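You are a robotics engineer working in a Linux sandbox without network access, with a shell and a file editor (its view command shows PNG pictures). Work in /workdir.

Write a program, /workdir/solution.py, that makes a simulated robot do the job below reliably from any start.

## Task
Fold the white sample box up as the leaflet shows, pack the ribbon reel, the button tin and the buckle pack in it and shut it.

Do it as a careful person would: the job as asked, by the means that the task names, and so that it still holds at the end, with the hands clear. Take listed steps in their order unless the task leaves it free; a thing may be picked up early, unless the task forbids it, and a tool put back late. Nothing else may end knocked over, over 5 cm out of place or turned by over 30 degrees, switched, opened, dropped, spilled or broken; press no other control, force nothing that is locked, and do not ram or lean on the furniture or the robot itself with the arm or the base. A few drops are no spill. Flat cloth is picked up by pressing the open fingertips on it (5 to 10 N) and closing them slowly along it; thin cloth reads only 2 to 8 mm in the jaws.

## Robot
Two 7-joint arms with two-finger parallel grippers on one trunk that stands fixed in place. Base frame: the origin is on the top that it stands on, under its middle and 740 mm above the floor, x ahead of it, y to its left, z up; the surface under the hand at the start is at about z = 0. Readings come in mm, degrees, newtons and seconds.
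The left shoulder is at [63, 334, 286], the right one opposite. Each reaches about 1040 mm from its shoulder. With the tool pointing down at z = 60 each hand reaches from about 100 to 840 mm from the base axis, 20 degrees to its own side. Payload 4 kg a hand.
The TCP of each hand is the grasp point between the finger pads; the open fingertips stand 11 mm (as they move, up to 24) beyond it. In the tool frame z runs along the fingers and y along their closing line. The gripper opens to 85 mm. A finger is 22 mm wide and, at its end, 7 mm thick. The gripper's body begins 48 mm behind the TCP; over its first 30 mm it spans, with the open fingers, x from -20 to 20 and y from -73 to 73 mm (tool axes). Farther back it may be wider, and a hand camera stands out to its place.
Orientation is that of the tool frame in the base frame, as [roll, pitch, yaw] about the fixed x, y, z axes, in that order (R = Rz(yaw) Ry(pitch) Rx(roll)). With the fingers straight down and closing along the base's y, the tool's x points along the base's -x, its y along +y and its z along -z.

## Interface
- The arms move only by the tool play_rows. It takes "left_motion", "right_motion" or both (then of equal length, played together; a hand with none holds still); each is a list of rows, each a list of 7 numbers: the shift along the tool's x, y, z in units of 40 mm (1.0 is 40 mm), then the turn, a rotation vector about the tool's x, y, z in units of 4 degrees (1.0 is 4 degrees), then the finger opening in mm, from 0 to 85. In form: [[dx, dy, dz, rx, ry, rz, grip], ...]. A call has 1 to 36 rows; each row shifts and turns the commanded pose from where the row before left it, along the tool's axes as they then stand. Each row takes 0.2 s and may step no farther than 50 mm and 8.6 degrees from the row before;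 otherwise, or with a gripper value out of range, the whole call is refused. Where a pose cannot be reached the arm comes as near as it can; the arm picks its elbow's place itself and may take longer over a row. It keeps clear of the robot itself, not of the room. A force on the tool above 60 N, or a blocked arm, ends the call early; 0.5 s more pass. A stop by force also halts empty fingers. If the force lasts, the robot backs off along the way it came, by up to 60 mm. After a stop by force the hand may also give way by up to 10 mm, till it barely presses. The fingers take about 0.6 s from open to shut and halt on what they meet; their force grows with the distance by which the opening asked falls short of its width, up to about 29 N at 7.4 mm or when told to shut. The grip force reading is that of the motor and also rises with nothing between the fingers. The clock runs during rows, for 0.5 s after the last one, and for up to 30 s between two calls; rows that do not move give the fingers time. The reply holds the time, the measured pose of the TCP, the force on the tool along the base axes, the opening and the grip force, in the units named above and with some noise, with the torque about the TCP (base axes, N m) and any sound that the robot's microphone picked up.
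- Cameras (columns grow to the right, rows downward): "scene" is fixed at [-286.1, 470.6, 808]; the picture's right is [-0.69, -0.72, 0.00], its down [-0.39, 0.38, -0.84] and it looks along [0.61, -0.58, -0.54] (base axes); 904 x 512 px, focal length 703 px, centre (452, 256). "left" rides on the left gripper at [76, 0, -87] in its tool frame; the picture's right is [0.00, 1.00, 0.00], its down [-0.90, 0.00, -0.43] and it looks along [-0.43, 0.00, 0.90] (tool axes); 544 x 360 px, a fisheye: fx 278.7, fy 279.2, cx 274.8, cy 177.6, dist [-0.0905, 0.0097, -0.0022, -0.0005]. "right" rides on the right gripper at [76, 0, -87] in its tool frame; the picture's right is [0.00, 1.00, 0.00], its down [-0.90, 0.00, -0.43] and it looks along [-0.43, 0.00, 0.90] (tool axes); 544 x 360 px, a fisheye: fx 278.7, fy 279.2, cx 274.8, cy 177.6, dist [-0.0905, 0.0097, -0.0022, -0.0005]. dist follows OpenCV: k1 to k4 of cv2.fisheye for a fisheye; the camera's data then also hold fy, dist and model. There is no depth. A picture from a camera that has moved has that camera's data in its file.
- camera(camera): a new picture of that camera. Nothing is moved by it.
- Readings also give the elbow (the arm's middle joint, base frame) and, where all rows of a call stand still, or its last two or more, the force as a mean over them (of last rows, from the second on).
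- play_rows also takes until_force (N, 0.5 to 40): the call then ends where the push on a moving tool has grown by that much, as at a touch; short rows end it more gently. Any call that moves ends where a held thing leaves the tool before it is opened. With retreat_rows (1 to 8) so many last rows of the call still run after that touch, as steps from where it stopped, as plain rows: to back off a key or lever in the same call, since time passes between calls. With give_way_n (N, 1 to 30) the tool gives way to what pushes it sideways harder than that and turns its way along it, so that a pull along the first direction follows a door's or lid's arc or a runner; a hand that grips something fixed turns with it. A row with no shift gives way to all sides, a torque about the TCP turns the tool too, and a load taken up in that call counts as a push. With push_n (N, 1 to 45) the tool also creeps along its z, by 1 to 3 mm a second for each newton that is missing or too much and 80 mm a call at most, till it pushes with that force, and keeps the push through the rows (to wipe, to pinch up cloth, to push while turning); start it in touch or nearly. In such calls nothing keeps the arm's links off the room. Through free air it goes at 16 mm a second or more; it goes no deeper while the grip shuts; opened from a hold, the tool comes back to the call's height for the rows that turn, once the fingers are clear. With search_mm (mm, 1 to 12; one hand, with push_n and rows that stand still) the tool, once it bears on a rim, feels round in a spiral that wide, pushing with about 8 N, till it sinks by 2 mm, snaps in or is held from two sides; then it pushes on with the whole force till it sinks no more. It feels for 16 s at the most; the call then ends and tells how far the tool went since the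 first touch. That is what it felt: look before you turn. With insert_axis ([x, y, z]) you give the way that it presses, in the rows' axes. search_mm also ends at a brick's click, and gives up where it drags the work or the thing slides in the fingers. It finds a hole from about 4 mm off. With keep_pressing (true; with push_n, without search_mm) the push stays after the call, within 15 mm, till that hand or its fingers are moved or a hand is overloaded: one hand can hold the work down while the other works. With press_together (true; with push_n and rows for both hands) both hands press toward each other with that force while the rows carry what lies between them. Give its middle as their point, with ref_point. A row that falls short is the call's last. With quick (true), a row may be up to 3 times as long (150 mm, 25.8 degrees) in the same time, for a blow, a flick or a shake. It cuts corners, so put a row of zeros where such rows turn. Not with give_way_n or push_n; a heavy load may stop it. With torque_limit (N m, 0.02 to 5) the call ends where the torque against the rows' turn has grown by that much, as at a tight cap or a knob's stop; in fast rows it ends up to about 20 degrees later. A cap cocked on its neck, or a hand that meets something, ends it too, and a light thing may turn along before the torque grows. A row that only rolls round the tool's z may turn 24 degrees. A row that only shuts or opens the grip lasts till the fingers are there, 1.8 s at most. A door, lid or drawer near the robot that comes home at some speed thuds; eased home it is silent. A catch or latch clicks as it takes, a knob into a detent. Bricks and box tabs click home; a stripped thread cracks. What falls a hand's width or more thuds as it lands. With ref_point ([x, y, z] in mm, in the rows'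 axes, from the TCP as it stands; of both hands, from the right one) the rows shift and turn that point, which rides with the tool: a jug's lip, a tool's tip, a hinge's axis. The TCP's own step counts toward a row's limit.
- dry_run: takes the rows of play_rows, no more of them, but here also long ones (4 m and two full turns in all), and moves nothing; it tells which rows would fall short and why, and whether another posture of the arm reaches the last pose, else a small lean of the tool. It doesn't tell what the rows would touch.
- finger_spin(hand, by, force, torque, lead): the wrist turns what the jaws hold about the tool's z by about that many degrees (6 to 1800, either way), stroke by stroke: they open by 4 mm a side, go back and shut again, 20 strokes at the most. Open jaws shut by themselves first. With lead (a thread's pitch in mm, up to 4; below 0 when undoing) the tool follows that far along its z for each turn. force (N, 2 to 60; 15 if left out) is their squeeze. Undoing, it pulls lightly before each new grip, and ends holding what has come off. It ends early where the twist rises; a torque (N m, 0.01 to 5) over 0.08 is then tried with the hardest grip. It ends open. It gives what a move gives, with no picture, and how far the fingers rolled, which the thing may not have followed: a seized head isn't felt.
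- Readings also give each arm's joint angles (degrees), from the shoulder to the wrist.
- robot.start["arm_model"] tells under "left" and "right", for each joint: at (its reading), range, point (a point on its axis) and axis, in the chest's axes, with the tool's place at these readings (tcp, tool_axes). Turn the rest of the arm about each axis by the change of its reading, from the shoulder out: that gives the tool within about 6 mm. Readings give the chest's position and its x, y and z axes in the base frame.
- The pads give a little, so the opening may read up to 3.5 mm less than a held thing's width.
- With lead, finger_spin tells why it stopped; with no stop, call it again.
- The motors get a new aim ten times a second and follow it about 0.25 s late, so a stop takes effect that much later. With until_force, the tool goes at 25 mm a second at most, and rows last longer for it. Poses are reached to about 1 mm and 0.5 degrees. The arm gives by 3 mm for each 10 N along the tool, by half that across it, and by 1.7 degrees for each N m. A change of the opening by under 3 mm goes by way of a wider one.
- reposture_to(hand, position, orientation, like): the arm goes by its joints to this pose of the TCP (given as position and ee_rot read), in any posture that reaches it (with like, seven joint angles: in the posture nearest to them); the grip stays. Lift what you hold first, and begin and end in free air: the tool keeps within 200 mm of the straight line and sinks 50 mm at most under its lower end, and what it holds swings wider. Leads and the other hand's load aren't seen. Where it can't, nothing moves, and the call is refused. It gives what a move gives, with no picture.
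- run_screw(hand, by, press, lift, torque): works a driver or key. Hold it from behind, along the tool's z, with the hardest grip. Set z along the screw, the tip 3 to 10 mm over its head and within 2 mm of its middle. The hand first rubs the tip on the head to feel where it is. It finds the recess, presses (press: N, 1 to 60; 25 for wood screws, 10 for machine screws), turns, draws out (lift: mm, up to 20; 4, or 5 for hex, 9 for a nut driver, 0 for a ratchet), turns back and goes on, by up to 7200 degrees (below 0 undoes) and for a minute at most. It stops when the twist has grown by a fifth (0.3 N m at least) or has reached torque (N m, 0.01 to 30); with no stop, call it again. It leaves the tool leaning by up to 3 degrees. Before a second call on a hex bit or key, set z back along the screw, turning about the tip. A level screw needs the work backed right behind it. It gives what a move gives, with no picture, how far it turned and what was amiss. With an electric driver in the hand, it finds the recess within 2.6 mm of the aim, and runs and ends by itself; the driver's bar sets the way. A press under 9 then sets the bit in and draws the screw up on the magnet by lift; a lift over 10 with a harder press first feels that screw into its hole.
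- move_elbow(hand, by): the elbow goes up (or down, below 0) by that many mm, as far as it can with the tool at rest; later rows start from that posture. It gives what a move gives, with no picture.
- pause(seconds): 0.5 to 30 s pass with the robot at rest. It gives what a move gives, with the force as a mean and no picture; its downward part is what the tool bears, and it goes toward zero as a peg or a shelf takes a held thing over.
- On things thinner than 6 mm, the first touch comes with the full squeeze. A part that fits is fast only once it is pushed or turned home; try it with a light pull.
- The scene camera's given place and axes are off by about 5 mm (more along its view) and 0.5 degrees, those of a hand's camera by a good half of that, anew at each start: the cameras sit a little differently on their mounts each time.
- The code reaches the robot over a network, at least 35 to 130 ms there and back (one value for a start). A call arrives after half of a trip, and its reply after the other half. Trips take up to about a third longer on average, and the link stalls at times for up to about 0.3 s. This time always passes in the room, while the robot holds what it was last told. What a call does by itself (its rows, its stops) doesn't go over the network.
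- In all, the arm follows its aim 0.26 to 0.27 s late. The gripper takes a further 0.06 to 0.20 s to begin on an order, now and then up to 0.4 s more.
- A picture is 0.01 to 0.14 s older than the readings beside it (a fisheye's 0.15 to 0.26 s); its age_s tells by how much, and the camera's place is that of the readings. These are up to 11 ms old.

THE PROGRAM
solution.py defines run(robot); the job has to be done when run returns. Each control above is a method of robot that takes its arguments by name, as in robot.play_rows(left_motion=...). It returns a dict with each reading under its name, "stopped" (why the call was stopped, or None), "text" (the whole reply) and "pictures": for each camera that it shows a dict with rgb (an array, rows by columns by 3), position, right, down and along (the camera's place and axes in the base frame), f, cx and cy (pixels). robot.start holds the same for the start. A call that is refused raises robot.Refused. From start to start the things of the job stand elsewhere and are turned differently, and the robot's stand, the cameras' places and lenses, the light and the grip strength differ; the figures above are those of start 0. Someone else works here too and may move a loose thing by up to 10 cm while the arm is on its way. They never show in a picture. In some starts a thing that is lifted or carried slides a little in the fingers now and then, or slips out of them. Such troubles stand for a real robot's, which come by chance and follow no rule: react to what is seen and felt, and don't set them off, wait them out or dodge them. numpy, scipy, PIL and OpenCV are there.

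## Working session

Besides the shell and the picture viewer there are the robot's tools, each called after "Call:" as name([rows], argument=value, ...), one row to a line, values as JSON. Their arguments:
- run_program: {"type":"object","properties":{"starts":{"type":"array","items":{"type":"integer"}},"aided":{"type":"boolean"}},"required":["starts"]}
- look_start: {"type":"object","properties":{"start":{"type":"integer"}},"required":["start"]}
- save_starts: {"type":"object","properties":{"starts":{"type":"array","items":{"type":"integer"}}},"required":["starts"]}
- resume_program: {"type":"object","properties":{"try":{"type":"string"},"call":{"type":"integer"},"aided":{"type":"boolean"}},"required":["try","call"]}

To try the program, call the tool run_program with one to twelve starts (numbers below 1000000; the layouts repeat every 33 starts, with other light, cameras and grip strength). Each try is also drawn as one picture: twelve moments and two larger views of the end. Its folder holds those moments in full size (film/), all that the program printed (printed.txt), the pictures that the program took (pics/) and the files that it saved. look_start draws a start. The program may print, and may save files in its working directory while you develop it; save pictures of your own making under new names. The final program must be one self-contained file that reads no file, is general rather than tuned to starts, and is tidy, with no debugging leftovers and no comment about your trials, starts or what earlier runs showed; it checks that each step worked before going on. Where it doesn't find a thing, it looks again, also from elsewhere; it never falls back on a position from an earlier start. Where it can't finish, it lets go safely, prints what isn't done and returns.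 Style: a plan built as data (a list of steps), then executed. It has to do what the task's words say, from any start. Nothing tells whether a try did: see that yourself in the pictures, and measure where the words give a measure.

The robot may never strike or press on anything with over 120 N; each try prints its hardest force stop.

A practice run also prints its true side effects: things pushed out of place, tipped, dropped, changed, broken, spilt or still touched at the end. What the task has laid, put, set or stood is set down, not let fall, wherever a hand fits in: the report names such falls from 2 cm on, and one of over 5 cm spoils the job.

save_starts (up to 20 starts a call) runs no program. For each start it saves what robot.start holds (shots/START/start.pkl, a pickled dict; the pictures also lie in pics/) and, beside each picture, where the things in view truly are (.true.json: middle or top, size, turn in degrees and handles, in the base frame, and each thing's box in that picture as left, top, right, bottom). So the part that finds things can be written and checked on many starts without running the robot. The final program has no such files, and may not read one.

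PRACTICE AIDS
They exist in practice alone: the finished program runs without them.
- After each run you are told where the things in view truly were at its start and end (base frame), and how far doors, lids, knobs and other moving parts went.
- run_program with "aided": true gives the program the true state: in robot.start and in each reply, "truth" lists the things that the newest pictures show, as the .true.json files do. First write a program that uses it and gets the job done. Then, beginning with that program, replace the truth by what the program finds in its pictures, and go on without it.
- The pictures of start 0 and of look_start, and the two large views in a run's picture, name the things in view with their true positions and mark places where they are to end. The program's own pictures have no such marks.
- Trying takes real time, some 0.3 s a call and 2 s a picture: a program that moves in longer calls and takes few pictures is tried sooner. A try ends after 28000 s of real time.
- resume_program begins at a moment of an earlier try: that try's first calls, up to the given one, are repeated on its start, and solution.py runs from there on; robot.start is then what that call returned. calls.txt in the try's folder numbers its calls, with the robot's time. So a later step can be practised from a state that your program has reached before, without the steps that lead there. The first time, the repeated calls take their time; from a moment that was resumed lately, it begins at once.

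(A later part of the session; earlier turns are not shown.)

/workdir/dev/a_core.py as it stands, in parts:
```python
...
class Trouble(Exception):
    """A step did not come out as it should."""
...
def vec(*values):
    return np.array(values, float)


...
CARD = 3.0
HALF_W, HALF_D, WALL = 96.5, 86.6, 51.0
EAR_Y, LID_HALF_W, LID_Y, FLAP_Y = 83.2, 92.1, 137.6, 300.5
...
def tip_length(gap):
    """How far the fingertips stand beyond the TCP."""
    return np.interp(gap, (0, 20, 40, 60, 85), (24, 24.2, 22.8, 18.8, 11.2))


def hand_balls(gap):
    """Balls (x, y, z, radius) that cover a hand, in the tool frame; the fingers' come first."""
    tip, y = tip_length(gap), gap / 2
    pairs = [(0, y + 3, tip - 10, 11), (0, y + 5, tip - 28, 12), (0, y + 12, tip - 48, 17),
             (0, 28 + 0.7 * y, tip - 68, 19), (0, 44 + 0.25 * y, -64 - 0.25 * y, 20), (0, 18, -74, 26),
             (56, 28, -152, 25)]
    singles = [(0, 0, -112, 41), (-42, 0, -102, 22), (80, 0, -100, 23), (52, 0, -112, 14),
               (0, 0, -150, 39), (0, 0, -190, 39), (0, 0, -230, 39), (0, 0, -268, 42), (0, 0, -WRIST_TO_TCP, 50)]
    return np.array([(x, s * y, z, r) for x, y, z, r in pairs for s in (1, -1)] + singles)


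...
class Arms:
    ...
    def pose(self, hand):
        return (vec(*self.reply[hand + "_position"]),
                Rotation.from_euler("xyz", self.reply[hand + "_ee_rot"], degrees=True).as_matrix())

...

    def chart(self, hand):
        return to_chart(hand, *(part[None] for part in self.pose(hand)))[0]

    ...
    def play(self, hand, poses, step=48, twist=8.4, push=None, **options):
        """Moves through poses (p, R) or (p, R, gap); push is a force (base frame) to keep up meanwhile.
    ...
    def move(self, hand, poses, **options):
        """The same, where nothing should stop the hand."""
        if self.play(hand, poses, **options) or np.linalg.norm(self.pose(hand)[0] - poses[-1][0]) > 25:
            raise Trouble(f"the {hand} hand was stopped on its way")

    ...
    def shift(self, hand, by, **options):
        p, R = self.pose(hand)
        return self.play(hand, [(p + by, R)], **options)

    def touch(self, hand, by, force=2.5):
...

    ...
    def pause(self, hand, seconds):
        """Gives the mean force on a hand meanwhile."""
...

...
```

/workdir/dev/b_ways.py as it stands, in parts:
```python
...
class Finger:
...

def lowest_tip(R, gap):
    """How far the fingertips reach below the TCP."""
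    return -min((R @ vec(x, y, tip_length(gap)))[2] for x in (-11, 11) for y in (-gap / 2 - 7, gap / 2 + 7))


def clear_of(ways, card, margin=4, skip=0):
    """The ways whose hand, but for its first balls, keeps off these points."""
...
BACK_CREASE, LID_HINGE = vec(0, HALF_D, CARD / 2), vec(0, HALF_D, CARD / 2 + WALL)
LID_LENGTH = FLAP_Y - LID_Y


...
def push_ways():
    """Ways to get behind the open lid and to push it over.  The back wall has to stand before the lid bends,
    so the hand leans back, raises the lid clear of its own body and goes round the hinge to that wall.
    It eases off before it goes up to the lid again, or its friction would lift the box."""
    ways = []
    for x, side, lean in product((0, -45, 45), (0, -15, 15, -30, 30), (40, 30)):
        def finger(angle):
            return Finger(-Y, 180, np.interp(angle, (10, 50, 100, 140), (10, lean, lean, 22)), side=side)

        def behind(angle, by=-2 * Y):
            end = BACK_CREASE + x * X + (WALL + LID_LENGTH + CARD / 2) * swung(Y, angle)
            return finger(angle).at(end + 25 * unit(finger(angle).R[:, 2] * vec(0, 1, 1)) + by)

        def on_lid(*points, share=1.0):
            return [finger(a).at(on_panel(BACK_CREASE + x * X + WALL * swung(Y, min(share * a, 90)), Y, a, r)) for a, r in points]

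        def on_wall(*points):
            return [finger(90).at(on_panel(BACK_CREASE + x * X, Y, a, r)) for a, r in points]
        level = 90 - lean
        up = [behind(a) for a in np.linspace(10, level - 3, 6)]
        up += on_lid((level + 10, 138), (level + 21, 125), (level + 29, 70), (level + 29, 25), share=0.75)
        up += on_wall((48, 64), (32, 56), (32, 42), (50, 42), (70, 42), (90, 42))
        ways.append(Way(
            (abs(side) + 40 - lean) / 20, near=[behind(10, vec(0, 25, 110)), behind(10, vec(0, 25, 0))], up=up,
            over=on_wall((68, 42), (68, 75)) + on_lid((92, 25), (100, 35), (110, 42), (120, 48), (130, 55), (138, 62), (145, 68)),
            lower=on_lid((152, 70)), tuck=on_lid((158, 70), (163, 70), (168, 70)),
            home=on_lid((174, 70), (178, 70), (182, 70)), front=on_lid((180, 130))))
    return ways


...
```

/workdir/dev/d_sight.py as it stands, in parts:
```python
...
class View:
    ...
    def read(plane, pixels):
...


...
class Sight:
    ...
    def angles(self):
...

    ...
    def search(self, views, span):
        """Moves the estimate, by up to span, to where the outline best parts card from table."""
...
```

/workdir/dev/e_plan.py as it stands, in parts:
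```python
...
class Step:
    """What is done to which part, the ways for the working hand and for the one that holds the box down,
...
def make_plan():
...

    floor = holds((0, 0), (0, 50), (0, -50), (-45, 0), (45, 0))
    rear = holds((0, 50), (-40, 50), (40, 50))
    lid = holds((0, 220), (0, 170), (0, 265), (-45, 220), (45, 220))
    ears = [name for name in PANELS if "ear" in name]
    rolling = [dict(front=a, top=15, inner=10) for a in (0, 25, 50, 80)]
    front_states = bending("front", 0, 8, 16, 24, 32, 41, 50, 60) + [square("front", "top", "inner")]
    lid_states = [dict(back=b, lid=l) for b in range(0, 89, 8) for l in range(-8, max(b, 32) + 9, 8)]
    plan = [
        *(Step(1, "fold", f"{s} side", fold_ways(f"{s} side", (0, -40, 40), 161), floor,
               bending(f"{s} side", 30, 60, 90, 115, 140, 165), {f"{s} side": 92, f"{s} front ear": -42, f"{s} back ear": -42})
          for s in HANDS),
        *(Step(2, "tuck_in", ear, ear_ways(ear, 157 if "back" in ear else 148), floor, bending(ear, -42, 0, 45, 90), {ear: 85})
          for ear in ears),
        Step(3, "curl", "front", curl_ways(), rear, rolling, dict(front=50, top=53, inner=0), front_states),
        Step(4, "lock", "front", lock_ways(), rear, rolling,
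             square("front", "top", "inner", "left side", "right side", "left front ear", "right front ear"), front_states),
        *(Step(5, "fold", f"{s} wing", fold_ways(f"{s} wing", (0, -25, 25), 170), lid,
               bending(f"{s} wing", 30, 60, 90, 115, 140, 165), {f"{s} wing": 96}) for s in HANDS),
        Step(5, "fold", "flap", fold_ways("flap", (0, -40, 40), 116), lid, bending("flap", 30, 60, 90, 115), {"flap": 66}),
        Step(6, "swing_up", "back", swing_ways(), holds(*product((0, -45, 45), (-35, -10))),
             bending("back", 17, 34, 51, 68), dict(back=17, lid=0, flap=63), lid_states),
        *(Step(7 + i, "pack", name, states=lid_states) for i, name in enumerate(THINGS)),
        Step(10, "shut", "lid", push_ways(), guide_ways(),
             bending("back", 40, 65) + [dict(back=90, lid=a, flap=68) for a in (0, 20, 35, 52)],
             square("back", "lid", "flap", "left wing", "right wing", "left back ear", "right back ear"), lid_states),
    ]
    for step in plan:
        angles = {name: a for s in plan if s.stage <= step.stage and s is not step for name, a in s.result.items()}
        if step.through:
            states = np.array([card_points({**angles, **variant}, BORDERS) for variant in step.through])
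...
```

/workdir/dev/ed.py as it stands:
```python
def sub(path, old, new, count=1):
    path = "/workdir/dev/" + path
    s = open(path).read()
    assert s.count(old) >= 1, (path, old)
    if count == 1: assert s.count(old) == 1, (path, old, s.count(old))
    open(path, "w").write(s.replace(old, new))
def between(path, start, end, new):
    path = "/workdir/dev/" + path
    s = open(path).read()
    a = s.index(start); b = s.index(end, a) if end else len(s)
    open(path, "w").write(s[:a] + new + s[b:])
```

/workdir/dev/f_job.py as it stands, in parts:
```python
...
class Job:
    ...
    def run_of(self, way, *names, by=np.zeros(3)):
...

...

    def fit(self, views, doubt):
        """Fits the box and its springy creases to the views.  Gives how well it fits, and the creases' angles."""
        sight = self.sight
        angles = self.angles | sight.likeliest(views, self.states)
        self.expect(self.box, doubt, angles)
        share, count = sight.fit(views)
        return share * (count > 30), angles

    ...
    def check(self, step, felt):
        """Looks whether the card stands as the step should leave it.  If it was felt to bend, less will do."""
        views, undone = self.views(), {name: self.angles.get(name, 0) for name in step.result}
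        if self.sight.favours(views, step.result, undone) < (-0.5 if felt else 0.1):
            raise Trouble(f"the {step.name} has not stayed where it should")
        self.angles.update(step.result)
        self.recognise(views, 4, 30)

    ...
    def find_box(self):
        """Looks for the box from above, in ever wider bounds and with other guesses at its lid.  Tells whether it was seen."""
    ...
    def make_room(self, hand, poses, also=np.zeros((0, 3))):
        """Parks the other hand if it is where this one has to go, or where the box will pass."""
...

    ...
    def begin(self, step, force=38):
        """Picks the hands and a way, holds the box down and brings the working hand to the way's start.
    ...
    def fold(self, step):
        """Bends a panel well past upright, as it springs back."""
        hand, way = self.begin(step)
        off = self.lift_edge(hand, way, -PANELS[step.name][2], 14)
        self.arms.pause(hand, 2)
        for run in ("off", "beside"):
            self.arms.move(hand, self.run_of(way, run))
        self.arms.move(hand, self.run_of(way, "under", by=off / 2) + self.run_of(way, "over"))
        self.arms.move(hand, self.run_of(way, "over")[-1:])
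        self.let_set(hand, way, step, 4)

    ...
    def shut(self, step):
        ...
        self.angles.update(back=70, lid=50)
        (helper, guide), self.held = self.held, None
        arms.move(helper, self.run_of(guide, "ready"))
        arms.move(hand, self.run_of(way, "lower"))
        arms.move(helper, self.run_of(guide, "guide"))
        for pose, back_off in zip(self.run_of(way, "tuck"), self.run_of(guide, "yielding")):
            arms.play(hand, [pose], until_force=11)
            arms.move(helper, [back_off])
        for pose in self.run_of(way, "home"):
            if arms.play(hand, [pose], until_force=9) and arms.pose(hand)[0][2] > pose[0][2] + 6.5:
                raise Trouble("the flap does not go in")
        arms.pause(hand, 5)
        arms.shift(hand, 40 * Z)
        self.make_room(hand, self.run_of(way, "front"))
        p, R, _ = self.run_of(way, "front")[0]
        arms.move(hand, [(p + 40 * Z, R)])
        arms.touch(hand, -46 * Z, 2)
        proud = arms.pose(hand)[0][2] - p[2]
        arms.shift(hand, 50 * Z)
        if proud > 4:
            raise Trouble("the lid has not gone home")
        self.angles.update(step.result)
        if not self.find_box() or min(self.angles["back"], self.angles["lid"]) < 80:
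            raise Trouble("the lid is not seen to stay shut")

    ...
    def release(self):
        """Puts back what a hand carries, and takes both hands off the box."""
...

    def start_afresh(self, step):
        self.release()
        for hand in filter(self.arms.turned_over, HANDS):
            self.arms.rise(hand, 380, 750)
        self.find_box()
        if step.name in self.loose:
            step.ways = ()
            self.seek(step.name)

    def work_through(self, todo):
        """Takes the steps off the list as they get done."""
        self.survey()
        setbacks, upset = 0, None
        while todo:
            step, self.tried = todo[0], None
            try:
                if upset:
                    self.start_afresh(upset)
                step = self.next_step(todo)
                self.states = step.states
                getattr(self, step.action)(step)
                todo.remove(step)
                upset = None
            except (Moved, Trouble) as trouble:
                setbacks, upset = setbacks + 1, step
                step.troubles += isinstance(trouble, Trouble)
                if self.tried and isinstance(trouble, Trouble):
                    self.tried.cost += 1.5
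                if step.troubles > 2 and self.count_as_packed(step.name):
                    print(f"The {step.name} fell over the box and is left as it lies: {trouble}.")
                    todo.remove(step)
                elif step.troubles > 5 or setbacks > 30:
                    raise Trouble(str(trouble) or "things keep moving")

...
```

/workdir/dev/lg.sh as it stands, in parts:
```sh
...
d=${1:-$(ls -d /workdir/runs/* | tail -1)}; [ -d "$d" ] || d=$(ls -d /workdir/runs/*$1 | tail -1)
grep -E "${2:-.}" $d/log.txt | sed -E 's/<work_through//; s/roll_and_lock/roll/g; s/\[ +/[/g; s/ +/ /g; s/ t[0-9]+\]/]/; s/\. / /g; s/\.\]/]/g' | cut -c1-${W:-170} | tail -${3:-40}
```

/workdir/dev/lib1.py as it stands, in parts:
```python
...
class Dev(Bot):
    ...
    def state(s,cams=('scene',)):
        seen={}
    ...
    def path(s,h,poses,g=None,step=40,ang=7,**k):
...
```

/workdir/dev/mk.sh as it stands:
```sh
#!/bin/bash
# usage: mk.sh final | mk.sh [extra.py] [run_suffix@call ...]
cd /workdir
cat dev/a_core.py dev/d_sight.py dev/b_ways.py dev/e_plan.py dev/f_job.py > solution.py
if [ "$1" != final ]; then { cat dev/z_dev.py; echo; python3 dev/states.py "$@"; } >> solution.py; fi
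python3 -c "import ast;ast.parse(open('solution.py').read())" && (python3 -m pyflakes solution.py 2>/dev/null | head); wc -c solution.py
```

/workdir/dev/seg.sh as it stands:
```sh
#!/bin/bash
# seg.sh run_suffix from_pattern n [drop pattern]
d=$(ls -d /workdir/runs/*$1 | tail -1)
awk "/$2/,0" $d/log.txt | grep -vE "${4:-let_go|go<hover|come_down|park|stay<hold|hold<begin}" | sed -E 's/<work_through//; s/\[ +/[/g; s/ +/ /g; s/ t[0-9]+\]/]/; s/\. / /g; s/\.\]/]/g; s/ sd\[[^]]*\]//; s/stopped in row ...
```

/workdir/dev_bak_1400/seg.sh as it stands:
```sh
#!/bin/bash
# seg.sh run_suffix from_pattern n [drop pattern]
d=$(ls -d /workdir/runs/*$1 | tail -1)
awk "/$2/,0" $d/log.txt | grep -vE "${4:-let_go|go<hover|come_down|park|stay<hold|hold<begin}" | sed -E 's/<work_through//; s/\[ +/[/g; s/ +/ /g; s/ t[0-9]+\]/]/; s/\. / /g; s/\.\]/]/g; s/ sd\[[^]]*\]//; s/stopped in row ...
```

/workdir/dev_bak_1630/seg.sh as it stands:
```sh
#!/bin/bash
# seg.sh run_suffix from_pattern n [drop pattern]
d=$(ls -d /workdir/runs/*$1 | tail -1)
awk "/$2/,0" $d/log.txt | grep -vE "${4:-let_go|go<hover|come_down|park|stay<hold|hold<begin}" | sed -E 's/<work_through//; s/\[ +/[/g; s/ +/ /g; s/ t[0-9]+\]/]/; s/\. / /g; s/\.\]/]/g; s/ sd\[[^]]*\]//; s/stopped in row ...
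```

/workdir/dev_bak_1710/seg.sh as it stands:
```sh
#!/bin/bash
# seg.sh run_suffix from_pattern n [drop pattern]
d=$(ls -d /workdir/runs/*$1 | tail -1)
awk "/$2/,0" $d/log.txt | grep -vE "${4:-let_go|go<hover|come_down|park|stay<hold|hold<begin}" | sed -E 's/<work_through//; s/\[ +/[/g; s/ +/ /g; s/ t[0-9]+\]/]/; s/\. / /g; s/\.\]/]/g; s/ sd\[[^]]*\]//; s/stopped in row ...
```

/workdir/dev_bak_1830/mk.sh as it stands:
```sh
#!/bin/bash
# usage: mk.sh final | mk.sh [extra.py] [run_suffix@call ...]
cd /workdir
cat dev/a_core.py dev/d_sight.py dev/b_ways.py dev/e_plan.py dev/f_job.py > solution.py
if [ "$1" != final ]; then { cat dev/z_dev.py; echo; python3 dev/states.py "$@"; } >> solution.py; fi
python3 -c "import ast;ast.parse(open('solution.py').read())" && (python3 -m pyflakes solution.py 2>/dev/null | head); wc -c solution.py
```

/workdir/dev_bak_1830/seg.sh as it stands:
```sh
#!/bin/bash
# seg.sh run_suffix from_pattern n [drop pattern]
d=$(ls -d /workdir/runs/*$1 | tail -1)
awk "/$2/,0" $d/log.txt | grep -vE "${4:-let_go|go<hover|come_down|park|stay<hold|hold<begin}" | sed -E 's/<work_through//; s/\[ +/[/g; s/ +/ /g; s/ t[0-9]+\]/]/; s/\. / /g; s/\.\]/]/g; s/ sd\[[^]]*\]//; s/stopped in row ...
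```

```bash
cd /workdir; D='let_go|go<hover|stay<hold|hold<begin|reach<|<reach|raise_el|park|release|search|likeliest|fit@|come_down|travel|move<begin'; for s in 083_start63 083_start66 083_start68; do W=200 dev/seg.sh $s "== shut" 19 "$D"; done; W=200 dev/seg.sh 082_start57 "== shut" 22 "$D"
```

```text
== shut: lid at call 573, box [230.6 75 -16 ]
 [595] move<shut L[44 113.3 54.3] F[-0.9 3.6 -0.1] g0 H19 | back=90 lbe=90
 [596] shut L[44.1 51.2 112.6] F[0.1 2.5 0.8] g0 H21 | rbe=91 lid=54 box[233 81 -16]
 [597] move<shut R[42.3 -140.5 96.9] F[1 0.2 -0.2] g0 | 
 [598] move<shut L[45.5 44.7 104.9] F[1.6 1.7 1.5] g0 | lid=62
 [599] move<shut R[42.5 -80.2 86 ] F[-0.7 -3.1 0.6] g0 | lid=60 flap=101
 [600] shut L[45.8 42.2 99.2] F[0.3 1.5 5.8] g0 | lid=66 flap=110
 [601] move<shut R[42.5 -84.6 86.3] F[-1.1 -1.2 -1.4] g0 | flap=106
 [602] shut L[45.5 39.7 93.7] F[0.8 2.4 7.4] g0 | lid=73 flap=110
 [603] move<shut R[42 -89.1 85.4] F[-0.3 -2.9 0.3] g0 | flap=106
 [604] shut L[45.4 39.4 90.5] F[1.1 2.3 2.3] g0 touch | rbe=90 back=87 lid=81 flap=99
 [605] move<shut R[43.3 -138.8 103.1] F[0.4 0.5 0 ] g0 | flap=93
 [606] shut L[44.7 35.8 79 ] F[0.5 0.9 1.9] g0 | lid=93 flap=87
 [607] shut L[44.5 35.9 78.3] F[0.2 -0.4 0.7] g0 touch | lid=95 flap=85
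 [608] shut L[44.6 35.9 78.1] F[-0.4 1.3 1.6] g0 touch | 
!! shut: Trouble the flap does not go in
== shut: lid at call 616, box [231.6 78.9 -16 ]
 [633] move<shut L[44.5 112 56.9] F[-0.6 2 -0.4] g0 E3/61 H20 | 
 [634] shut L[45 49.5 110.7] F[-0.4 0.8 -0.3] g0 H20 | 
== shut: lid at call 461, box [360.6 -128.7 -135.1]
 [482] move<shut R[-46.3 112.6 52.1] F[-1.5 3.8 -1.1] g0 H20 | lid=0 back=88 lbe=90 tilt2
 [483] shut R[-44.1 51.1 112 ] F[-0.9 2.3 0.6] g0 H21 | lid=53 back=91 lbe=92
 [484] move<shut L[33.8 -141.6 93.7] F[0.2 -0.2 0.4] g0 E117/40 | lbe=90 rbe=91
 [485] move<shut R[-44.7 44.5 103.9] F[0.3 1.1 1.9] g0 E117/41 | lid=61
 [486] move<shut L[36.3 -80 86.1] F[1 -2.8 1.2] g0 E124/42 | flap=103
 [487] shut R[-46.1 41.5 99.7] F[-0.4 2.1 5 ] g0 E122/38 | lid=65 flap=109 box[358 -128 -132]
 [488] move<shut L[35.3 -84.9 84.7] F[-0.1 -2.3 0.1] g0 E110/44 | flap=104
 [489] shut R[-45.6 39.6 95.8] F[-0.6 2.8 7.9] g0 E110/40 | lid=69 flap=108
 [490] move<shut L[34.6 -88.9 84.3] F[0.7 -2.3 -2.1] g0 E92/40 | flap=106
 [491] shut R[-45.7 37.4 88 ] F[0 1.8 11.7] g0 E90/38 | lid=79 flap=107
 [492] move<shut L[34.5 -137.8 105.5] F[-0.4 -0.9 0.5] g0 E112/40 | lid=86 flap=94
 [493] shut R[-44.4 36.5 79.3] F[1.1 1.2 2.1] g0 E114/37 | lid=92 flap=88
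 [494] shut R[-44.4 37.4 78 ] F[3.4 1.3 11.3] g0 E115/40 | lid=94 flap=86 back=88
 [495] shut R[-44.2 37.3 78.3] F[0.3 -0 2.7] g0 E114/36 touch | 
!! shut: Trouble the flap does not go in
== shut: lid at call 503, box [354.8 -125 -132 ]
 [519] move<shut R[0.2 112.4 56.7] F[-0 2.5 0.3] g0 H20 | lid=93
 [520] shut R[0.6 50.5 112 ] F[0.8 0.3 0.6] g0 H21 | lid=94
== shut: lid at call 564, box [245.8 287.4 374.2]
 [582] move<shut L[49 113.1 55.3] F[0.9 3.9 -1.3] g0 H21 | rbe=89 back=87 lbe=89
 [583] shut L[49.5 49.9 114 ] F[-0.4 0.7 1.3] g0 H19 | back=90 lid=52 box[248 290 13]
 [584] move<shut R[-3 -143.3 89.1] F[0 0.2 0.6] g0 | 
 [585] move<shut L[49.6 44.8 106.3] F[-0.1 0.9 1.5] g0 | lid=59
 [586] move<shut R[-1.3 -81.6 84.6] F[0.6 -1.9 -0.7] g0 | flap=99
 [587] shut L[49.6 41.8 100.3] F[-0.2 3.6 5.8] g0 | lid=64 flap=108
 [588] move<shut R[0.7 -84.1 85.1] F[0 -2 0.4] g0 | flap=106
 [589] shut L[49.3 40 95.4] F[-0.1 2.9 7.2] g0 | lid=69 flap=111
 [590] move<shut R[1 -89.6 84.4] F[0.3 -1.5 -1.9] g0 | flap=106
 [591] shut L[49.8 37.8 88.3] F[-0.7 2.2 9.5] g0 | lid=78 flap=108
 [592] move<shut R[0.1 -136.1 104.7] F[0 0 -0.3] g0 | lid=82 flap=96
 [593] shut L[49.7 35.9 81.1] F[-0.1 2.1 3 ] g0 | lid=88 flap=92
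 [594] shut L[50 35.4 77.7] F[-1.9 1.9 6.9] g0 | lid=92 flap=88
 [595] shut L[50.1 35.8 78 ] F[0 1.6 3.8] g0 touch | 
!! shut: Trouble the flap does not go in
== shut: lid at call 602, box [247.6 287.8 372.5]
 [618] move<shut L[47.4 110.2 57.8] F[-0.3 0.1 0.4] g0 H19 | 
 [619] shut L[49.1 52.3 114 ] F[0.1 0.8 0 ] g0 H20 | 
== shut: lid at call 498, box [290.1 194.3 -22 ]
 [516] move<shut L[0.1 112.9 56.4] F[-0.1 2.6 -1.5] g0 H20 | lid=-0 back=86
 [517] shut L[0.3 50.7 112.9] F[-0.5 1.5 1.6] g0 H19 | lid=52 back=90
 [518] move<shut R[-7.2 -140.9 94.2] F[0.7 1 -0.1] g0 E10/77 | 
 [519] move<shut L[-0.3 43.8 104.8] F[0.7 0.7 0.8] g0 E12/76 | lid=60
 [520] move<shut R[-6.8 -80.6 86.8] F[1.1 -2.9 0.6] g0 E12/81 | flap=103 lid=59
 [521] shut L[0.3 41 99 ] F[-1.3 3.7 4.1] g0 E14/81 | flap=113 lid=66
 [522] move<shut R[-7.2 -82.3 86.4] F[0.2 -2.2 -1.1] g0 E14/73 | 
 [523] shut L[0.4 39.3 92.8] F[1 2.3 9.2] g0 E16/73 | flap=118 lid=74
 [524] move<shut R[-6.8 -87.1 85.1] F[-1 -1.3 -1.9] g0 E14/66 | flap=112
 [525] shut L[0.3 39.3 90 ] F[0 3.5 2.8] g0 E18/70 touch | flap=105 lid=81 back=87
 [526] move<shut R[-7 -138.2 101.7] F[0.1 -0.7 0 ] g0 E18/76 | flap=93
!! shut: Trouble the flap does not go in
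== shut: lid at call 533, box [290.1 193 -22 ]
 [550] move<shut L[45.3 112 55.7] F[1 2.9 -1.1] g0 H20 | lid=41 back=90
 [551] shut L[46.5 51.4 111.5] F[0.1 -0.3 0.5] g0 H19 | lid=59 back=87
 [552] move<shut R[-7.3 -141.9 93.7] F[-0.5 -0.3 0.7] g0 E13/81 | 
 [553] move<shut L[44.4 43.5 105 ] F[-0.7 0.2 0.4] g0 E12/80 | lid=64 back=88
 [554] move<shut R[-7.1 -79.5 86 ] F[0.2 -2 -0.3] g0 E11/87 | flap=101
 [555] shut L[45.8 41.5 99.2] F[-1.5 2.6 5.1] g0 E15/87 | flap=109 lid=70
 [556] move<shut R[-7.2 -82.5 86.3] F[1.2 -2.6 -0.7] g0 E16/79 | flap=107
 [557] shut L[45.6 39.6 92.6] F[1.8 2.2 7.3] g0 E19/79 | flap=110 lid=78
```

```bash
cd /workdir; for r in runs/082_* runs/083_start68; do echo $r; grep -E "touch<shut|pause<shut" $r/log.txt | tail -2 | sed -E 's/<work_through//; s/\[ +/[/g; s/ +/ /g' | cut -c1-150; grep -oE " lid=[0-9]+" $r/log.txt | tail -3 | tr '\n' ' '; echo; done; python3 - <<'EOF'
import sys; sys.path.insert(0,'/workdir')
src=''.join(open('/workdir/dev/'+f).read() for f in ('a_core.py','d_sight.py','b_ways.py'))
exec(src)
w=push_ways()[0]
for k in ('lower','tuck','home','front'): print(k,[np.round(p[0],1) for p in w.runs[k]])
EOF
```

```text
runs/082_start39
 [522 t760] pause<shut L[45.1 36.5 78.2] F[0.2 0.5 1.5] g0 R[27.3 -138. 105.6] F[-0. -0.1 -0. ] g0 | 
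 [525 t765] touch<shut L[44.9 -25.3 75.6] F[-0. 0.7 1.1] g0 touch | 
 lid=85  lid=91  lid=94 
runs/082_start46
 [624 t880] pause<shut L[45.7 36.4 78. ] F[-0.4 0.7 3. ] g0 R[44.1 -136.2 104.3] F[0.1 -0.1 -0. ] g0 | 
 [628 t886] touch<shut L[44.6 -22.6 75.7] F[-1.2 0.6 1.2] g0 touch | 
 lid=84  lid=88  lid=93 
runs/082_start47
 [783 t1202] pause<shut L[33.4 -137.4 102.9] F[0. 0.1 -0.1] g0 R[-0.2 36.5 78.2] F[0.7 0.6 2.3] g0 | 
 [787 t1208] touch<shut R[-0.4 -24.5 75.7] F[0.1 -0. 0.6] g0 touch | 
 lid=87  lid=93  lid=94 
runs/082_start48
 [534 t742] pause<shut L[45.5 35.4 78. ] F[-0.1 0.6 4.1] g0 R[-42. -138.4 105.5] F[-0.1 0. 0.1] g0 | 
 [538 t749] touch<shut L[44.9 -22.1 75.8] F[-0.8 0.5 1.8] g0 touch | 
 lid=83  lid=90  lid=92 
runs/082_start51
 [564 t835] pause<shut L[7.6 -138.1 103.6] F[0. -0. 0.] g0 R[-5.8 35.8 77.6] F[1.3 1.2 4.2] g0 E75/13 | 
 [567 t839] touch<shut R[-3.9 -23.1 75.7] F[-1. -0.5 1.4] g0 E75/6 touch | 
 lid=90  lid=93  lid=94 
runs/082_start52
 [651 t888] pause<shut L[48.8 35.7 77.5] F[-0.7 0.7 3. ] g0 R[0.6 -137.9 103. ] F[-0. -0. 0.] g0 E66/57 | 
 [654 t892] touch<shut L[47.4 -23.8 75.7] F[-0.7 1.1 0.9] g0 E62/57 touch | 
 lid=84  lid=90  lid=93 
runs/082_start56
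 [606 t865] pause<shut L[-1. -138.4 105.5] F[-0.2 0.1 -0. ] g0 R[-51.3 35.8 77.7] F[0.5 0.6 2.8] g0 E53/222 | 
 [609 t870] touch<shut R[-48.3 -28.4 75.8] F[-0.6 0.3 0.6] g0 E53/191 J[37 73 -65 62 -124 -52 -22] touch | 
 lid=89  lid=92  lid=95 
runs/082_start57
 [564 t832] pause<shut L[45.3 36.1 78.1] F[-0.3 0. 2.8] g0 R[-8. -137. 105.] F[-0.1 -0.1 -0.1] g0 E19/79 | 
 [567 t836] touch<shut L[44.6 -23.3 75.7] F[-0.6 0.4 0.9] g0 E27/79 touch | 
 lid=83  lid=87  lid=94 
runs/082_start58

runs/082_start59
 [625 t887] pause<shut L[3.9 36.1 77.8] F[0.6 0.8 3.6] g0 R[-36.2 -139.8 101.3] F[-0. -0. -0.1] g0 E35/110 | 
 [628 t892] touch<shut L[5.2 -21.9 75.8] F[0.8 0.3 1.1] g0 E46/110 touch | 
 lid=88  lid=92  lid=94 
runs/082_start61
 [541 t755] pause<shut L[-7.3 -135.8 104.5] F[0.1 0. 0.1] g0 R[-0.1 36.9 78.2] F[0.8 0.1 1.5] g0 | 
 [545 t762] touch<shut R[-0. -24.6 75.6] F[0.3 0.7 1.5] g0 touch | 
 lid=87  lid=91  lid=94 
runs/082_start62
 [560 t794] pause<shut L[41.2 34.1 77.2] F[1. 1.7 14. ] g0 R[-32.4 -139. 102.2] F[0. -0. -0.] g0 E85/41 | 
 [564 t800] touch<shut L[41.3 -21. 76.1] F[-0.9 -0.3 1.1] g0 E83/36 touch | 
 lid=89  lid=92  lid=94 
runs/083_start68
 [669 t881] pause<shut L[10.3 35.2 76. ] F[0. 1.5 3.8] g0 R[-0.8 -139.3 103.8] F[-0.1 -0. 0. ] g0 E26/77 | 
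 [672 t886] touch<shut L[9.3 -24.5 74.2] F[0.2 -0.4 1. ] g0 E15/77 touch | 
 lid=88  lid=92  lid=94 
lower [array([  0. ,  44.7, 104.8])]
tuck [array([ 0. , 41.4, 98.2]), array([ 0. , 39.3, 92.5]), array([ 0. , 37.6, 86.7])]
home [array([ 0. , 36.3, 79.4]), array([ 0. , 35.9, 74.6]), array([ 0. , 35.8, 69.7])]
front [array([  0. , -24.2,  72.1])]
```

```bash
cd /workdir; cat > tmp/ed1.py <<'EOF'
import sys; sys.path.insert(0,'/workdir/dev')
from ed import *
sub('b_ways.py', '''home=on_lid((174, 70), (178, 70), (182, 70)), front''', '''home=on_lid((174, 70), (180, 70)), front''')
between('f_job.py', '''        for pose in self.run_of(way, "home"):''', '''        self.angles.update(step.result)
        if not self.find_box() or''', '''        for pose in self.run_of(way, "home"):
            if arms.play(hand, [pose], until_force=9) and arms.tip_height(hand) > LID_TOP + 3:
                raise Trouble("the flap does not go in")
        arms.pause(hand, 5)
        arms.shift(hand, 40 * Z)
        self.make_room(hand, self.run_of(way, "front"))
        p, R, _ = self.run_of(way, "front")[0]
        arms.move(hand, [(p + 40 * Z, R)])
        arms.touch(hand, -46 * Z, 2)
        proud = arms.tip_height(hand) > LID_TOP + 1
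        arms.shift(hand, 50 * Z)
        if proud:
            raise Trouble("the lid has not gone home")
''')
sub('b_ways.py', '''LID_LENGTH = FLAP_Y - LID_Y
''', '''LID_LENGTH, LID_TOP = FLAP_Y - LID_Y, WALL + CARD
''')
sub('b_ways.py', '''def lowest_tip(R, gap):
    """How far the fingertips reach below the TCP."""
    return -min((R @ vec(x, y, tip_length(gap)))[2] for x in (-11, 11) for y in (-gap / 2 - 7, gap / 2 + 7))


''', '')
sub('a_core.py', '''def hand_balls(gap):''', '''def lowest_tip(R, gap):
    """How far the fingertips reach below the TCP."""
    return -min((R @ vec(x, y, tip_length(gap)))[2] for x in (-11, 11) for y in (-gap / 2 - 7, gap / 2 + 7))


def hand_balls(gap):''')
sub('a_core.py', '''    def chart(self, hand):''', '''    def tip_height(self, hand):
        p, R = self.pose(hand)
        return p[2] - lowest_tip(R, self.gap[hand])

    def chart(self, hand):''')
EOF
python3 tmp/ed1.py; dev/mk.sh
for s in 63 92 69; do echo == $s; grep -nE "^==|fit@" runs/083_start$s/log.txt | python3 -c "
import sys,re
last=''
for l in sys.stdin:
    if '==' in l: last=l.strip(); continue
    m=re.search(r'ERR\[(.*?)\]',l)
    if m:
        e=[float(x) for x in m[1].split()]
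        if (e[0]**2+e[1]**2)**.5>4.5: print(last[:50],'|',re.sub(r' +',' ',l.strip())[:150])
"; done
```

```text
112444 solution.py
== 63
477:== pack: button tin at call 529, box [230.8  7 | 489: fit@542 share 0.59 n238 moved[ 0.1 -3.3 -0.3] sd[0.7 0.8 0.3] ERR[-1.1 -4.6 -0. ] back:88/19 lid:96/-2
477:== pack: button tin at call 529, box [230.8  7 | 492: fit@542 share 0.61 n243 moved[-0.2 -3.3 -0.6] sd[0.6 0.6 0.3] ERR[-1. -4.7 -0.1] back:88/19 lid:96/-2
477:== pack: button tin at call 529, box [230.8  7 | 495: fit@542 share 0.58 n238 moved[-0.5 -1.4 -0.3] sd[0.9 0.7 0.3] ERR[-1.7 -4.7 0. ] back:88/19 lid:96/-2
503:== pack: buckle pack at call 549, box [230.9   | 519: fit@566 share 0.68 n229 moved[-0.3 -0.4 0. ] sd[1.1 0.9 0.3] ERR[-1.4 -5. -0. ] back:88/19 lid:96/-2
503:== pack: buckle pack at call 549, box [230.9   | 522: fit@566 share 0.33 n226 moved[ 0.1 0.7 -0.2] sd[1.2 2.1 0.4] ERR[1.9 7.9 0.2] back:88/19 lid:96/-2
503:== pack: buckle pack at call 549, box [230.9   | 525: fit@566 share 0.31 n227 moved[-0.2 1.5 -0.1] sd[1.3 2.7 0.4] ERR[1.7 6.9 0.2] back:88/19 lid:96/-2
== 92
394:== swing up: back at call 440, box [295.2 295. | 401: fit@448 share 0.57 n298 moved[ 0.2 -2.9 0.1] sd[0.9 1.3 0.2] ERR[ 4.4 6.6 -0.1] back:8/-0 lid:-7/0
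545:== shut: lid at call 580, box [292.4 284.3 -29 | 591: fit@617 share 0.57 n315 moved[-1.9 -3.2 0.2] sd[0.7 0.7 0.4] ERR[-1.3 -4.6 -0.4] lid:88/95
545:== shut: lid at call 580, box [292.4 284.3 -29 | 594: fit@617 share 0.56 n317 moved[-0.3 -4.4 0.1] sd[0.7 0.7 0.4] ERR[-1.3 -4.5 -0.3] lid:88/95
== 69
313:== fold: right wing at call 347, box [277.7 28 | 358: fit@388 share 0.44 n312 moved[ 0.3 -3.4 0.3] sd[1.1 2. 0.2] ERR[ 4.5 10.3 -0. ]
313:== fold: right wing at call 347, box [277.7 28 | 360: fit@388 share 0.45 n302 moved[1.1 2. 0.4] sd[0.8 1.3 0.2] ERR[ -5.4 -11.5 -0.3]
```

```bash
cd /workdir; f(){ grep -B$3 -A1 "^!! $2" runs/083_start$1/log.txt | head -$(($3+2)) | sed -E 's/<work_through//; s/\[ +/[/g; s/ +/ /g; s/ t[0-9]+\]/]/; s/\. / /g; s/\.\]/]/g; s/ sd\[[^]]*\]//' | cut -c1-170; echo; }; f 65 pack 7; f 71 pack 7; f 68 curl 16; f 92 fold 16
```

```text
 find button tin@434 [745 -503 0] score 0.65 true [741.0, -507.0, 18.0] yaw 130.0 tilt 0
 [435] move<pick_up R[-12.1 491.6 105.8] F[-0.3 -0.1 1 ] g74 | 
 [436] move<reach R[-13.6 494.1 62.1] F[0.8 0.4 -0.7] g74 | 
 [437] move<reach R[-11.2 490 60.8] F[-0.4 -0.7 -0.2] g74 | 
 [438] move<reach R[-11.6 491.1 61.9] F[0.5 -0.2 0.2] g74 | 
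 [439] pick_up<pack R[-11.4 491.6 33.1] F[-0.1 0.3 -0.4] g74 | 
 [440] close<pick_up R[-11.1 492.2 35 ] F[-0.1 0.5 2.2] g0 | 
!! pack: Trouble the button tin is not in the fingers
 [441] release<start_afresh L[-181.1 -155.1 298.7] F[-0.1 -0 -0.2] g0 | 

 [436] raise_elbow<travel E36/9 | 
 find buckle pack@437 [608 566 44] score 0.80 true [607.0, 568.0, 18.0] yaw -135.0 tilt 0
 [438] move<pick_up L[151.5 454.7 102.7] F[-0.2 0.2 0.5] g66 | 
 [439] move<reach L[152.2 452.1 62.1] F[0.1 0.1 -0.3] g66 | 
 [440] move<reach L[150.9 452.5 59.6] F[-1.2 -0 0.5] g66 | 
 [441] move<reach L[150.3 452 60.5] F[0.3 -0.1 0.2] g66 | 
 [442] pick_up<pack L[151.1 452.2 44.2] F[-1.3 -0.7 1.4] g66 touch | 
!! pack: Trouble the fingers don't get round the buckle pack
 [443] release<start_afresh L[151.1 453 108.9] F[-0.1 0.6 0.7] g66 | 

 [226] touch<come_down L[-11.9 60.2 28.7] F[-1 0.9 0.2] g0 touch | 
 [227] stay<hold L[-11.8 60.1 28.2] F[-3 -0.5 27.3] g0 H36 | 
 [228] hold<begin L[-12 60.1 28.1] F[2.6 -0.4 38 ] g0 H38 | 
 [229] hold<begin L[-11.9 60.1 28.1] F[-1.1 -0.4 38.8] g0 H39 | 
 [230] travel<go R[-1.4 -180.1 211.9] F[0.3 -1.4 0.8] g60 E51/112 H39 | 
 [231] raise_elbow<travel E51/60 H40 | 
 likeliest {'front': 41} true {'front': 0}
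 fit@234 share 0.69 n367 moved[0.1 0.1 0 ] ERR[-0.8 0.6 0.3] front:40/0
 search moved [-0.8 0 -0.4]
 likeliest {'front': 50} true {'front': 0}
 fit@234 share 0.76 n356 moved[0.7 0.2 0.4] ERR[-0.9 0.7 0.3] front:48/0
 [236] move<begin R[1 -180.4 120.4] F[-0.1 -0.6 -0.9] g60 E51/62 H39 | 
 [237] move<curl R[0.3 -54.8 71.8] F[-0.7 0.5 -0.6] g0 H39 | 
 [238] pause<let_set R[0.2 -54.8 72.2] F[0 0 -0.1] g0 H39 | 
 [239] move<let_set R[0.2 -153.4 153.9] F[0.5 0.5 1.2] g0 H40 | 
 favours -0.82
!! curl: Trouble the front has not stayed where it should
 [243] release<start_afresh R[-0.2 -153.2 154.2] F[-0 -0 0.2] g0 H39 | 

 [348] move<reach L[-112.9 258.1 24.6] F[-0.9 -0.5 -0.6] g60 H29 | 
 [349] move<reach L[-112.9 256.7 25.2] F[0.4 -0 0.1] g60 H28 | 
 [350] touch<lift_edge L[-114.5 256.8 21.6] F[-0 -0.6 0.8] g60 H28 touch | 
 [351] lift_edge<fold L[-105.1 256.8 20.8] F[-7.6 -0.7 2.4] g62 H28 | 
 [352] lift_edge<fold L[-104.3 256.8 20.5] F[-11.4 0.3 2.4] g62 H28 | 
 [353] lift_edge<fold L[-102.5 258 20.4] F[-11 0.7 1.9] g62 H28 | 
 [354] lift_edge<fold L[-102.2 258.1 20.1] F[-12.9 1.3 5.7] g62 H28 | 
 [355] move<lift_edge L[-79 256.6 52.7] F[-1.4 -0.1 -0.2] g60 H28 | lw=3
 [356] pause<fold L[-79 257 53] F[0 -0.1 0 ] g60 H28 | 
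 [357] move<fold L[-98.9 254.8 66.8] F[-0.7 -0.5 -0.7] g60 H28 | 
 [358] move<fold L[-114 255.4 24.4] F[-0.2 -0.5 -0.7] g60 H28 | 
 [359] move<fold L[-46.6 258.2 34.8] F[0.1 0.4 0.8] g36 H27 | 
 [360] move<fold L[-47.9 256.5 34.1] F[-0.2 0.3 1.1] g36 H29 | 
 [361] pause<let_set L[-47.9 256.6 34 ] F[0 0.1 -0 ] g36 H28 | 
 [362] move<let_set L[-86.3 254.4 89.8] F[0 0 0.2] g36 H28 | 
 favours -0.75
!! fold: Trouble the left wing has not stayed where it should
 [366] release<start_afresh L[-86.8 253.7 109.4] F[-0.3 -0.5 -0.7] g36 H28 | 
```

```bash
cd /workdir; cat > tmp/ed1.py <<'EOF'
import sys; sys.path.insert(0,'/workdir/dev')
from ed import *
sub('f_job.py', '''                self.states = step.states
                getattr''', '''                self.allow_for(step, step.troubles)
                getattr''')
sub('f_job.py', '''    def start_afresh(self, step):
        self.release()
''', '''    def start_afresh(self, step):
        self.allow_for(step, step.troubles)
        self.release()
''')
sub('f_job.py', '''    def fit(self, views, doubt):
''', '''    def allow_for(self, step, unsure=True):
        """Lets the next looks weigh the states that a step may have left the card in."""
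        self.states = step.states if unsure else ()

    def fit(self, views, doubt):
''')
sub('f_job.py', '''        hand, way = self.begin(step)
        for force in (14, 9, 15, 9):''', '''        hand, way = self.begin(step)
        self.allow_for(step)
        for force in (14, 9, 15, 9):''')
sub('f_job.py', '''        self.angles.update(step.result)
        if not self.find_box() or''', '''        self.angles.update(step.result)
        self.allow_for(step)
        if not self.find_box() or''')
sub('e_plan.py', '''    plan = [
''', '''    open_states = [state for state in lid_states if state["back"] <= 40]
    plan = [
''')
sub('e_plan.py', '''dict(back=17, lid=0, flap=63), lid_states),
        *(Step(7 + i, "pack", name, states=lid_states)''', '''dict(back=17, lid=0, flap=63), open_states),
        *(Step(7 + i, "pack", name, states=open_states)''')
EOF
python3 tmp/ed1.py; dev/mk.sh; sed -n 352,364p runs/083_start69/log.txt | sed -E 's/<work_through//; s/\[ +/[/g; s/ +/ /g' | cut -c1-150; grep -hE "^==|likeliest" runs/083_start*/log.txt | awk '/^==/{s=$2" "$3} /likeliest/{print s, $0}' | grep -E "^(lock|pack|swing|curl)" | sed -E 's/ +/ /g' | sort | uniq -c | sort -k2,2 -k1nr | head -60
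```

```text
112818 solution.py
 [383 t510] move<fold L[48.1 257.4 34.8] F[2.1 2.4 4.4] g36 H36 | rw=166
 [384 t514] pause<let_set L[48. 257.2 34.7] F[1.7 2.4 4.1] g36 H37 | 
 [385 t516] move<let_set L[86.6 255.2 86.3] F[-0.3 0.1 0.4] g36 H37 | rw=97
 favours 0.95
 fit@388 share 0.53 n315 moved[0.5 2.2 0.9] sd[0.7 1. 0.1] ERR[-0.3 -0.6 -0.1] 
 search moved [5. 16.5 0.7]
 fit@388 share 0.44 n312 moved[0.3 -3.4 0.3] sd[1.1 2. 0.2] ERR[4.5 10.3 -0. ] 
 search moved [-5.8 -10.8 0.3]
 fit@388 share 0.45 n302 moved[1.1 2. 0.4] sd[0.8 1.3 0.2] ERR[-5.4 -11.5 -0.3] 
== swing up: back at call 388, box [275.7 286.4 -25.1]
 [389 t518] let_go<begin R[7. 146. 27.8] F[-0.6 1.6 3.2] g0 | box[275. 279. -25.]
 [390 t519] let_go<begin R[1.5 125.2 56.1] F[0. -1. -0.5] g0 | 
 [391 t522] travel<park L[-335.7 468.3 293.9] F[-0.3 0.7 0. ] g36 E65/19 | 
     32 curl: front likeliest {} true {'front': 0}
     12 curl: front likeliest {} true {'front': 50}
      4 curl: front likeliest {} true {'front': 15}
      3 curl: front likeliest {'front': 0} true {'front': 0}
      3 curl: front likeliest {'front': 8} true {'front': 0}
      2 curl: front likeliest {'front': 24} true {'front': 16}
      2 curl: front likeliest {'front': 24} true {'front': 17}
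      2 curl: front likeliest {} true {'front': 17}
      2 curl: front likeliest {} true {'front': 1}
      1 curl: front likeliest {'front': 24} true {'front': 15}
      1 curl: front likeliest {'front': 24} true {'front': 18}
      1 curl: front likeliest {'front': 41} true {'front': 0}
      1 curl: front likeliest {'front': 50} true {'front': 0}
      1 curl: front likeliest {} true {'front': 14}
      1 curl: front likeliest {} true {'front': 16}
      1 curl: front likeliest {} true {'front': 48}
     11 lock: front likeliest {} true {'front': 50}
     11 lock: front likeliest {} true {'front': 90}
      1 lock: front likeliest {} true {'front': 48}
      1 lock: front likeliest {} true {'front': 89}
      6 pack: buckle likeliest {} true {'back': 19, 'lid': -2}
      4 pack: buckle likeliest {} true {'back': 18, 'lid': -2}
      4 pack: ribbon likeliest {} true {'back': 18, 'lid': -2}
      3 pack: button likeliest {'back': 8, 'lid': 16} true {'back': 18, 'lid': -2}
      3 pack: button likeliest {'back': 88, 'lid': 96} true {'back': 19, 'lid': -2}
      3 pack: button likeliest {} true {'back': 18, 'lid': -2}
      3 pack: ribbon likeliest {} true {'back': 19, 'lid': -2}
      2 pack: button likeliest {} true {'back': 19, 'lid': -2}
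      2 pack: button likeliest {} true {'back': 19, 'lid': 4}
      2 pack: ribbon likeliest {} true {'back': 19, 'lid': -1}
      1 pack: buckle likeliest {'back': 16, 'lid': 0} true {'back': 17, 'lid': -2}
      1 pack: buckle likeliest {'back': 16, 'lid': 0} true {'back': 18, 'lid': -2}
      1 pack: buckle likeliest {'back': 16, 'lid': 8} true {'back': 18, 'lid': -2}
      1 pack: buckle likeliest {'back': 24, 'lid': -8} true {'back': 19, 'lid': -1}
      1 pack: buckle likeliest {} true {'back': 15, 'lid': 6}
      1 pack: buckle likeliest {} true {'back': 19, 'lid': -1}
      1 pack: buckle likeliest {} true {'back': 19, 'lid': 4}
      1 pack: button likeliest {'back': 24, 'lid': -8} true {'back': 19, 'lid': -1}
      1 pack: button likeliest {'back': 8, 'lid': 16} true {'back': 19, 'lid': -1}
      1 pack: button likeliest {} true {'back': 15, 'lid': 6}
      1 pack: button likeliest {} true {'back': 17, 'lid': -2}
      1 pack: ribbon likeliest {'back': 16, 'lid': 0} true {'back': 18, 'lid': -2}
      1 pack: ribbon likeliest {'back': 24, 'lid': -8} true {'back': 17, 'lid': -2}
      1 pack: ribbon likeliest {'back': 24, 'lid': -8} true {'back': 18, 'lid': -2}
      1 pack: ribbon likeliest {'back': 8, 'lid': 16} true {'back': 15, 'lid': 6}
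      1 pack: ribbon likeliest {'back': 8, 'lid': 16} true {'back': 19, 'lid': -1}
      1 pack: ribbon likeliest {} true {'back': 19, 'lid': 4}
     37 swing up: likeliest {} true {'back': 0, 'lid': 0}
      6 swing up: likeliest {} true {'back': 18, 'lid': -2}
      4 swing up: likeliest {'back': 8, 'lid': -8} true {'back': 0, 'lid': 0}
      3 swing up: likeliest {'back': 0, 'lid': 0} true {'back': 0, 'lid': 0}
      1 swing up: likeliest {'back': 16, 'lid': 8} true {'back': 19, 'lid': 13}
      1 swing up: likeliest {'back': 24, 'lid': -8} true {'back': 19, 'lid': -2}
      1 swing up: likeliest {'back': 8, 'lid': 8} true {'back': 16, 'lid': -2}
      1 swing up: likeliest {} true {'back': 14, 'lid': 6}
      1 swing up: likeliest {} true {'back': 18, 'lid': 9}
      1 swing up: likeliest {} true {'back': 19, 'lid': -2}
      1 swing up: likeliest {} true {'back': 19, 'lid': 8}
      1 swing up: likeliest {} true {'back': 19, 'lid': 9}
```

View /workdir/runs/083_start68/film.png

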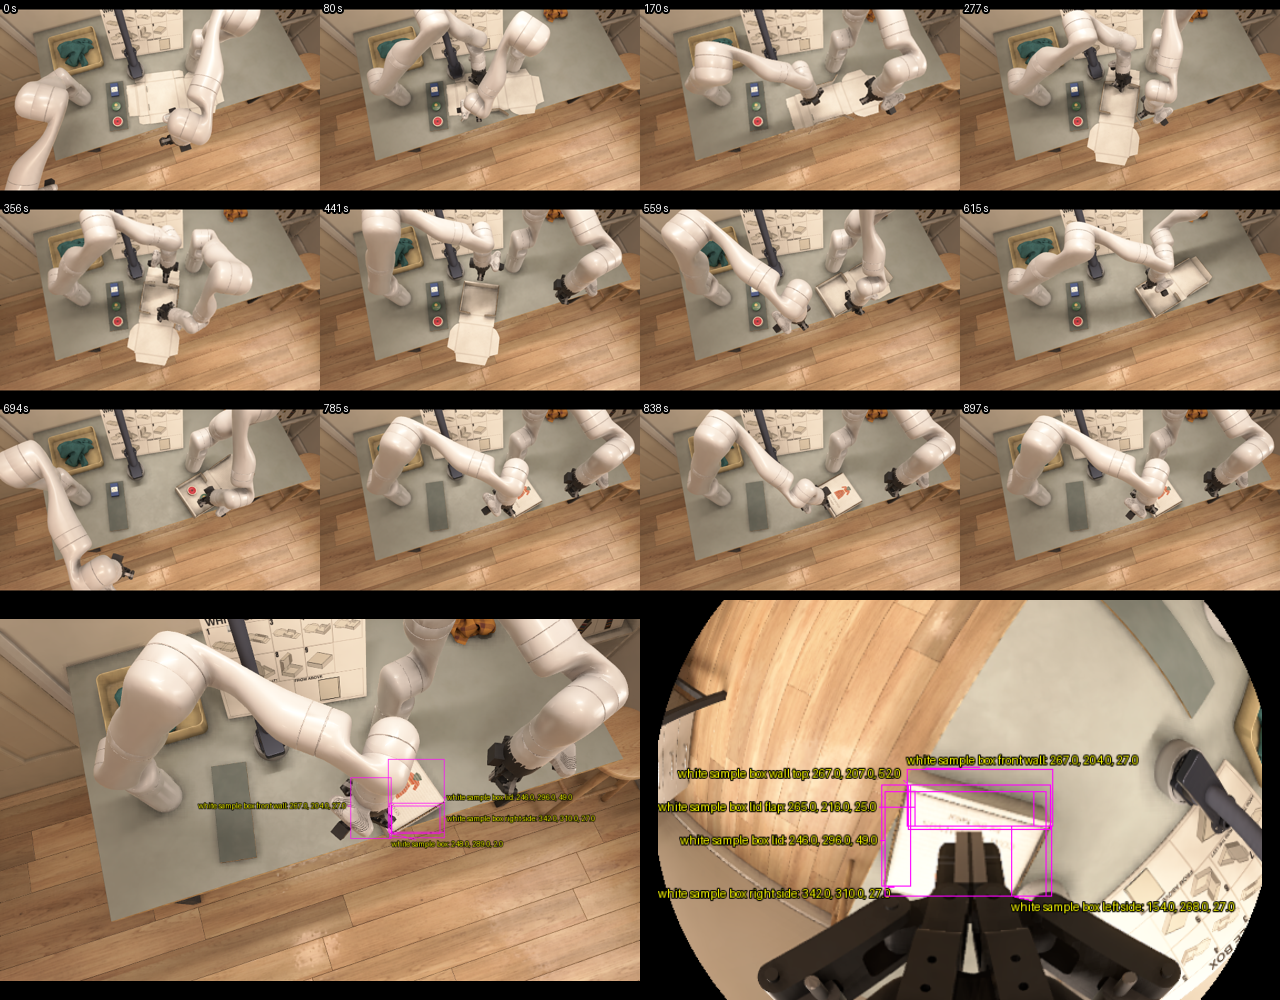

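```bash
cd /workdir; ls tmp/*.png pics 2>/dev/null | grep -i -E "leaf|sheet" | head; ls start0/pics; ls runs/083_start66/pics | head -12
```

```text
tmp/leaf.png
tmp/sheet.png
leaf1.png
leaf2.png
sheet0.png
sheet1.png
sheet2.png
sheet3.png
000_left.json
000_left.png
000_right.json
000_right.png
000_scene.json
000_scene.png
000_left.json
000_left.png
000_right.json
000_right.png
000_scene.json
000_scene.png
007_left.json
007_left.png
010_left.json
010_left.png
012_left.json
012_left.png
```

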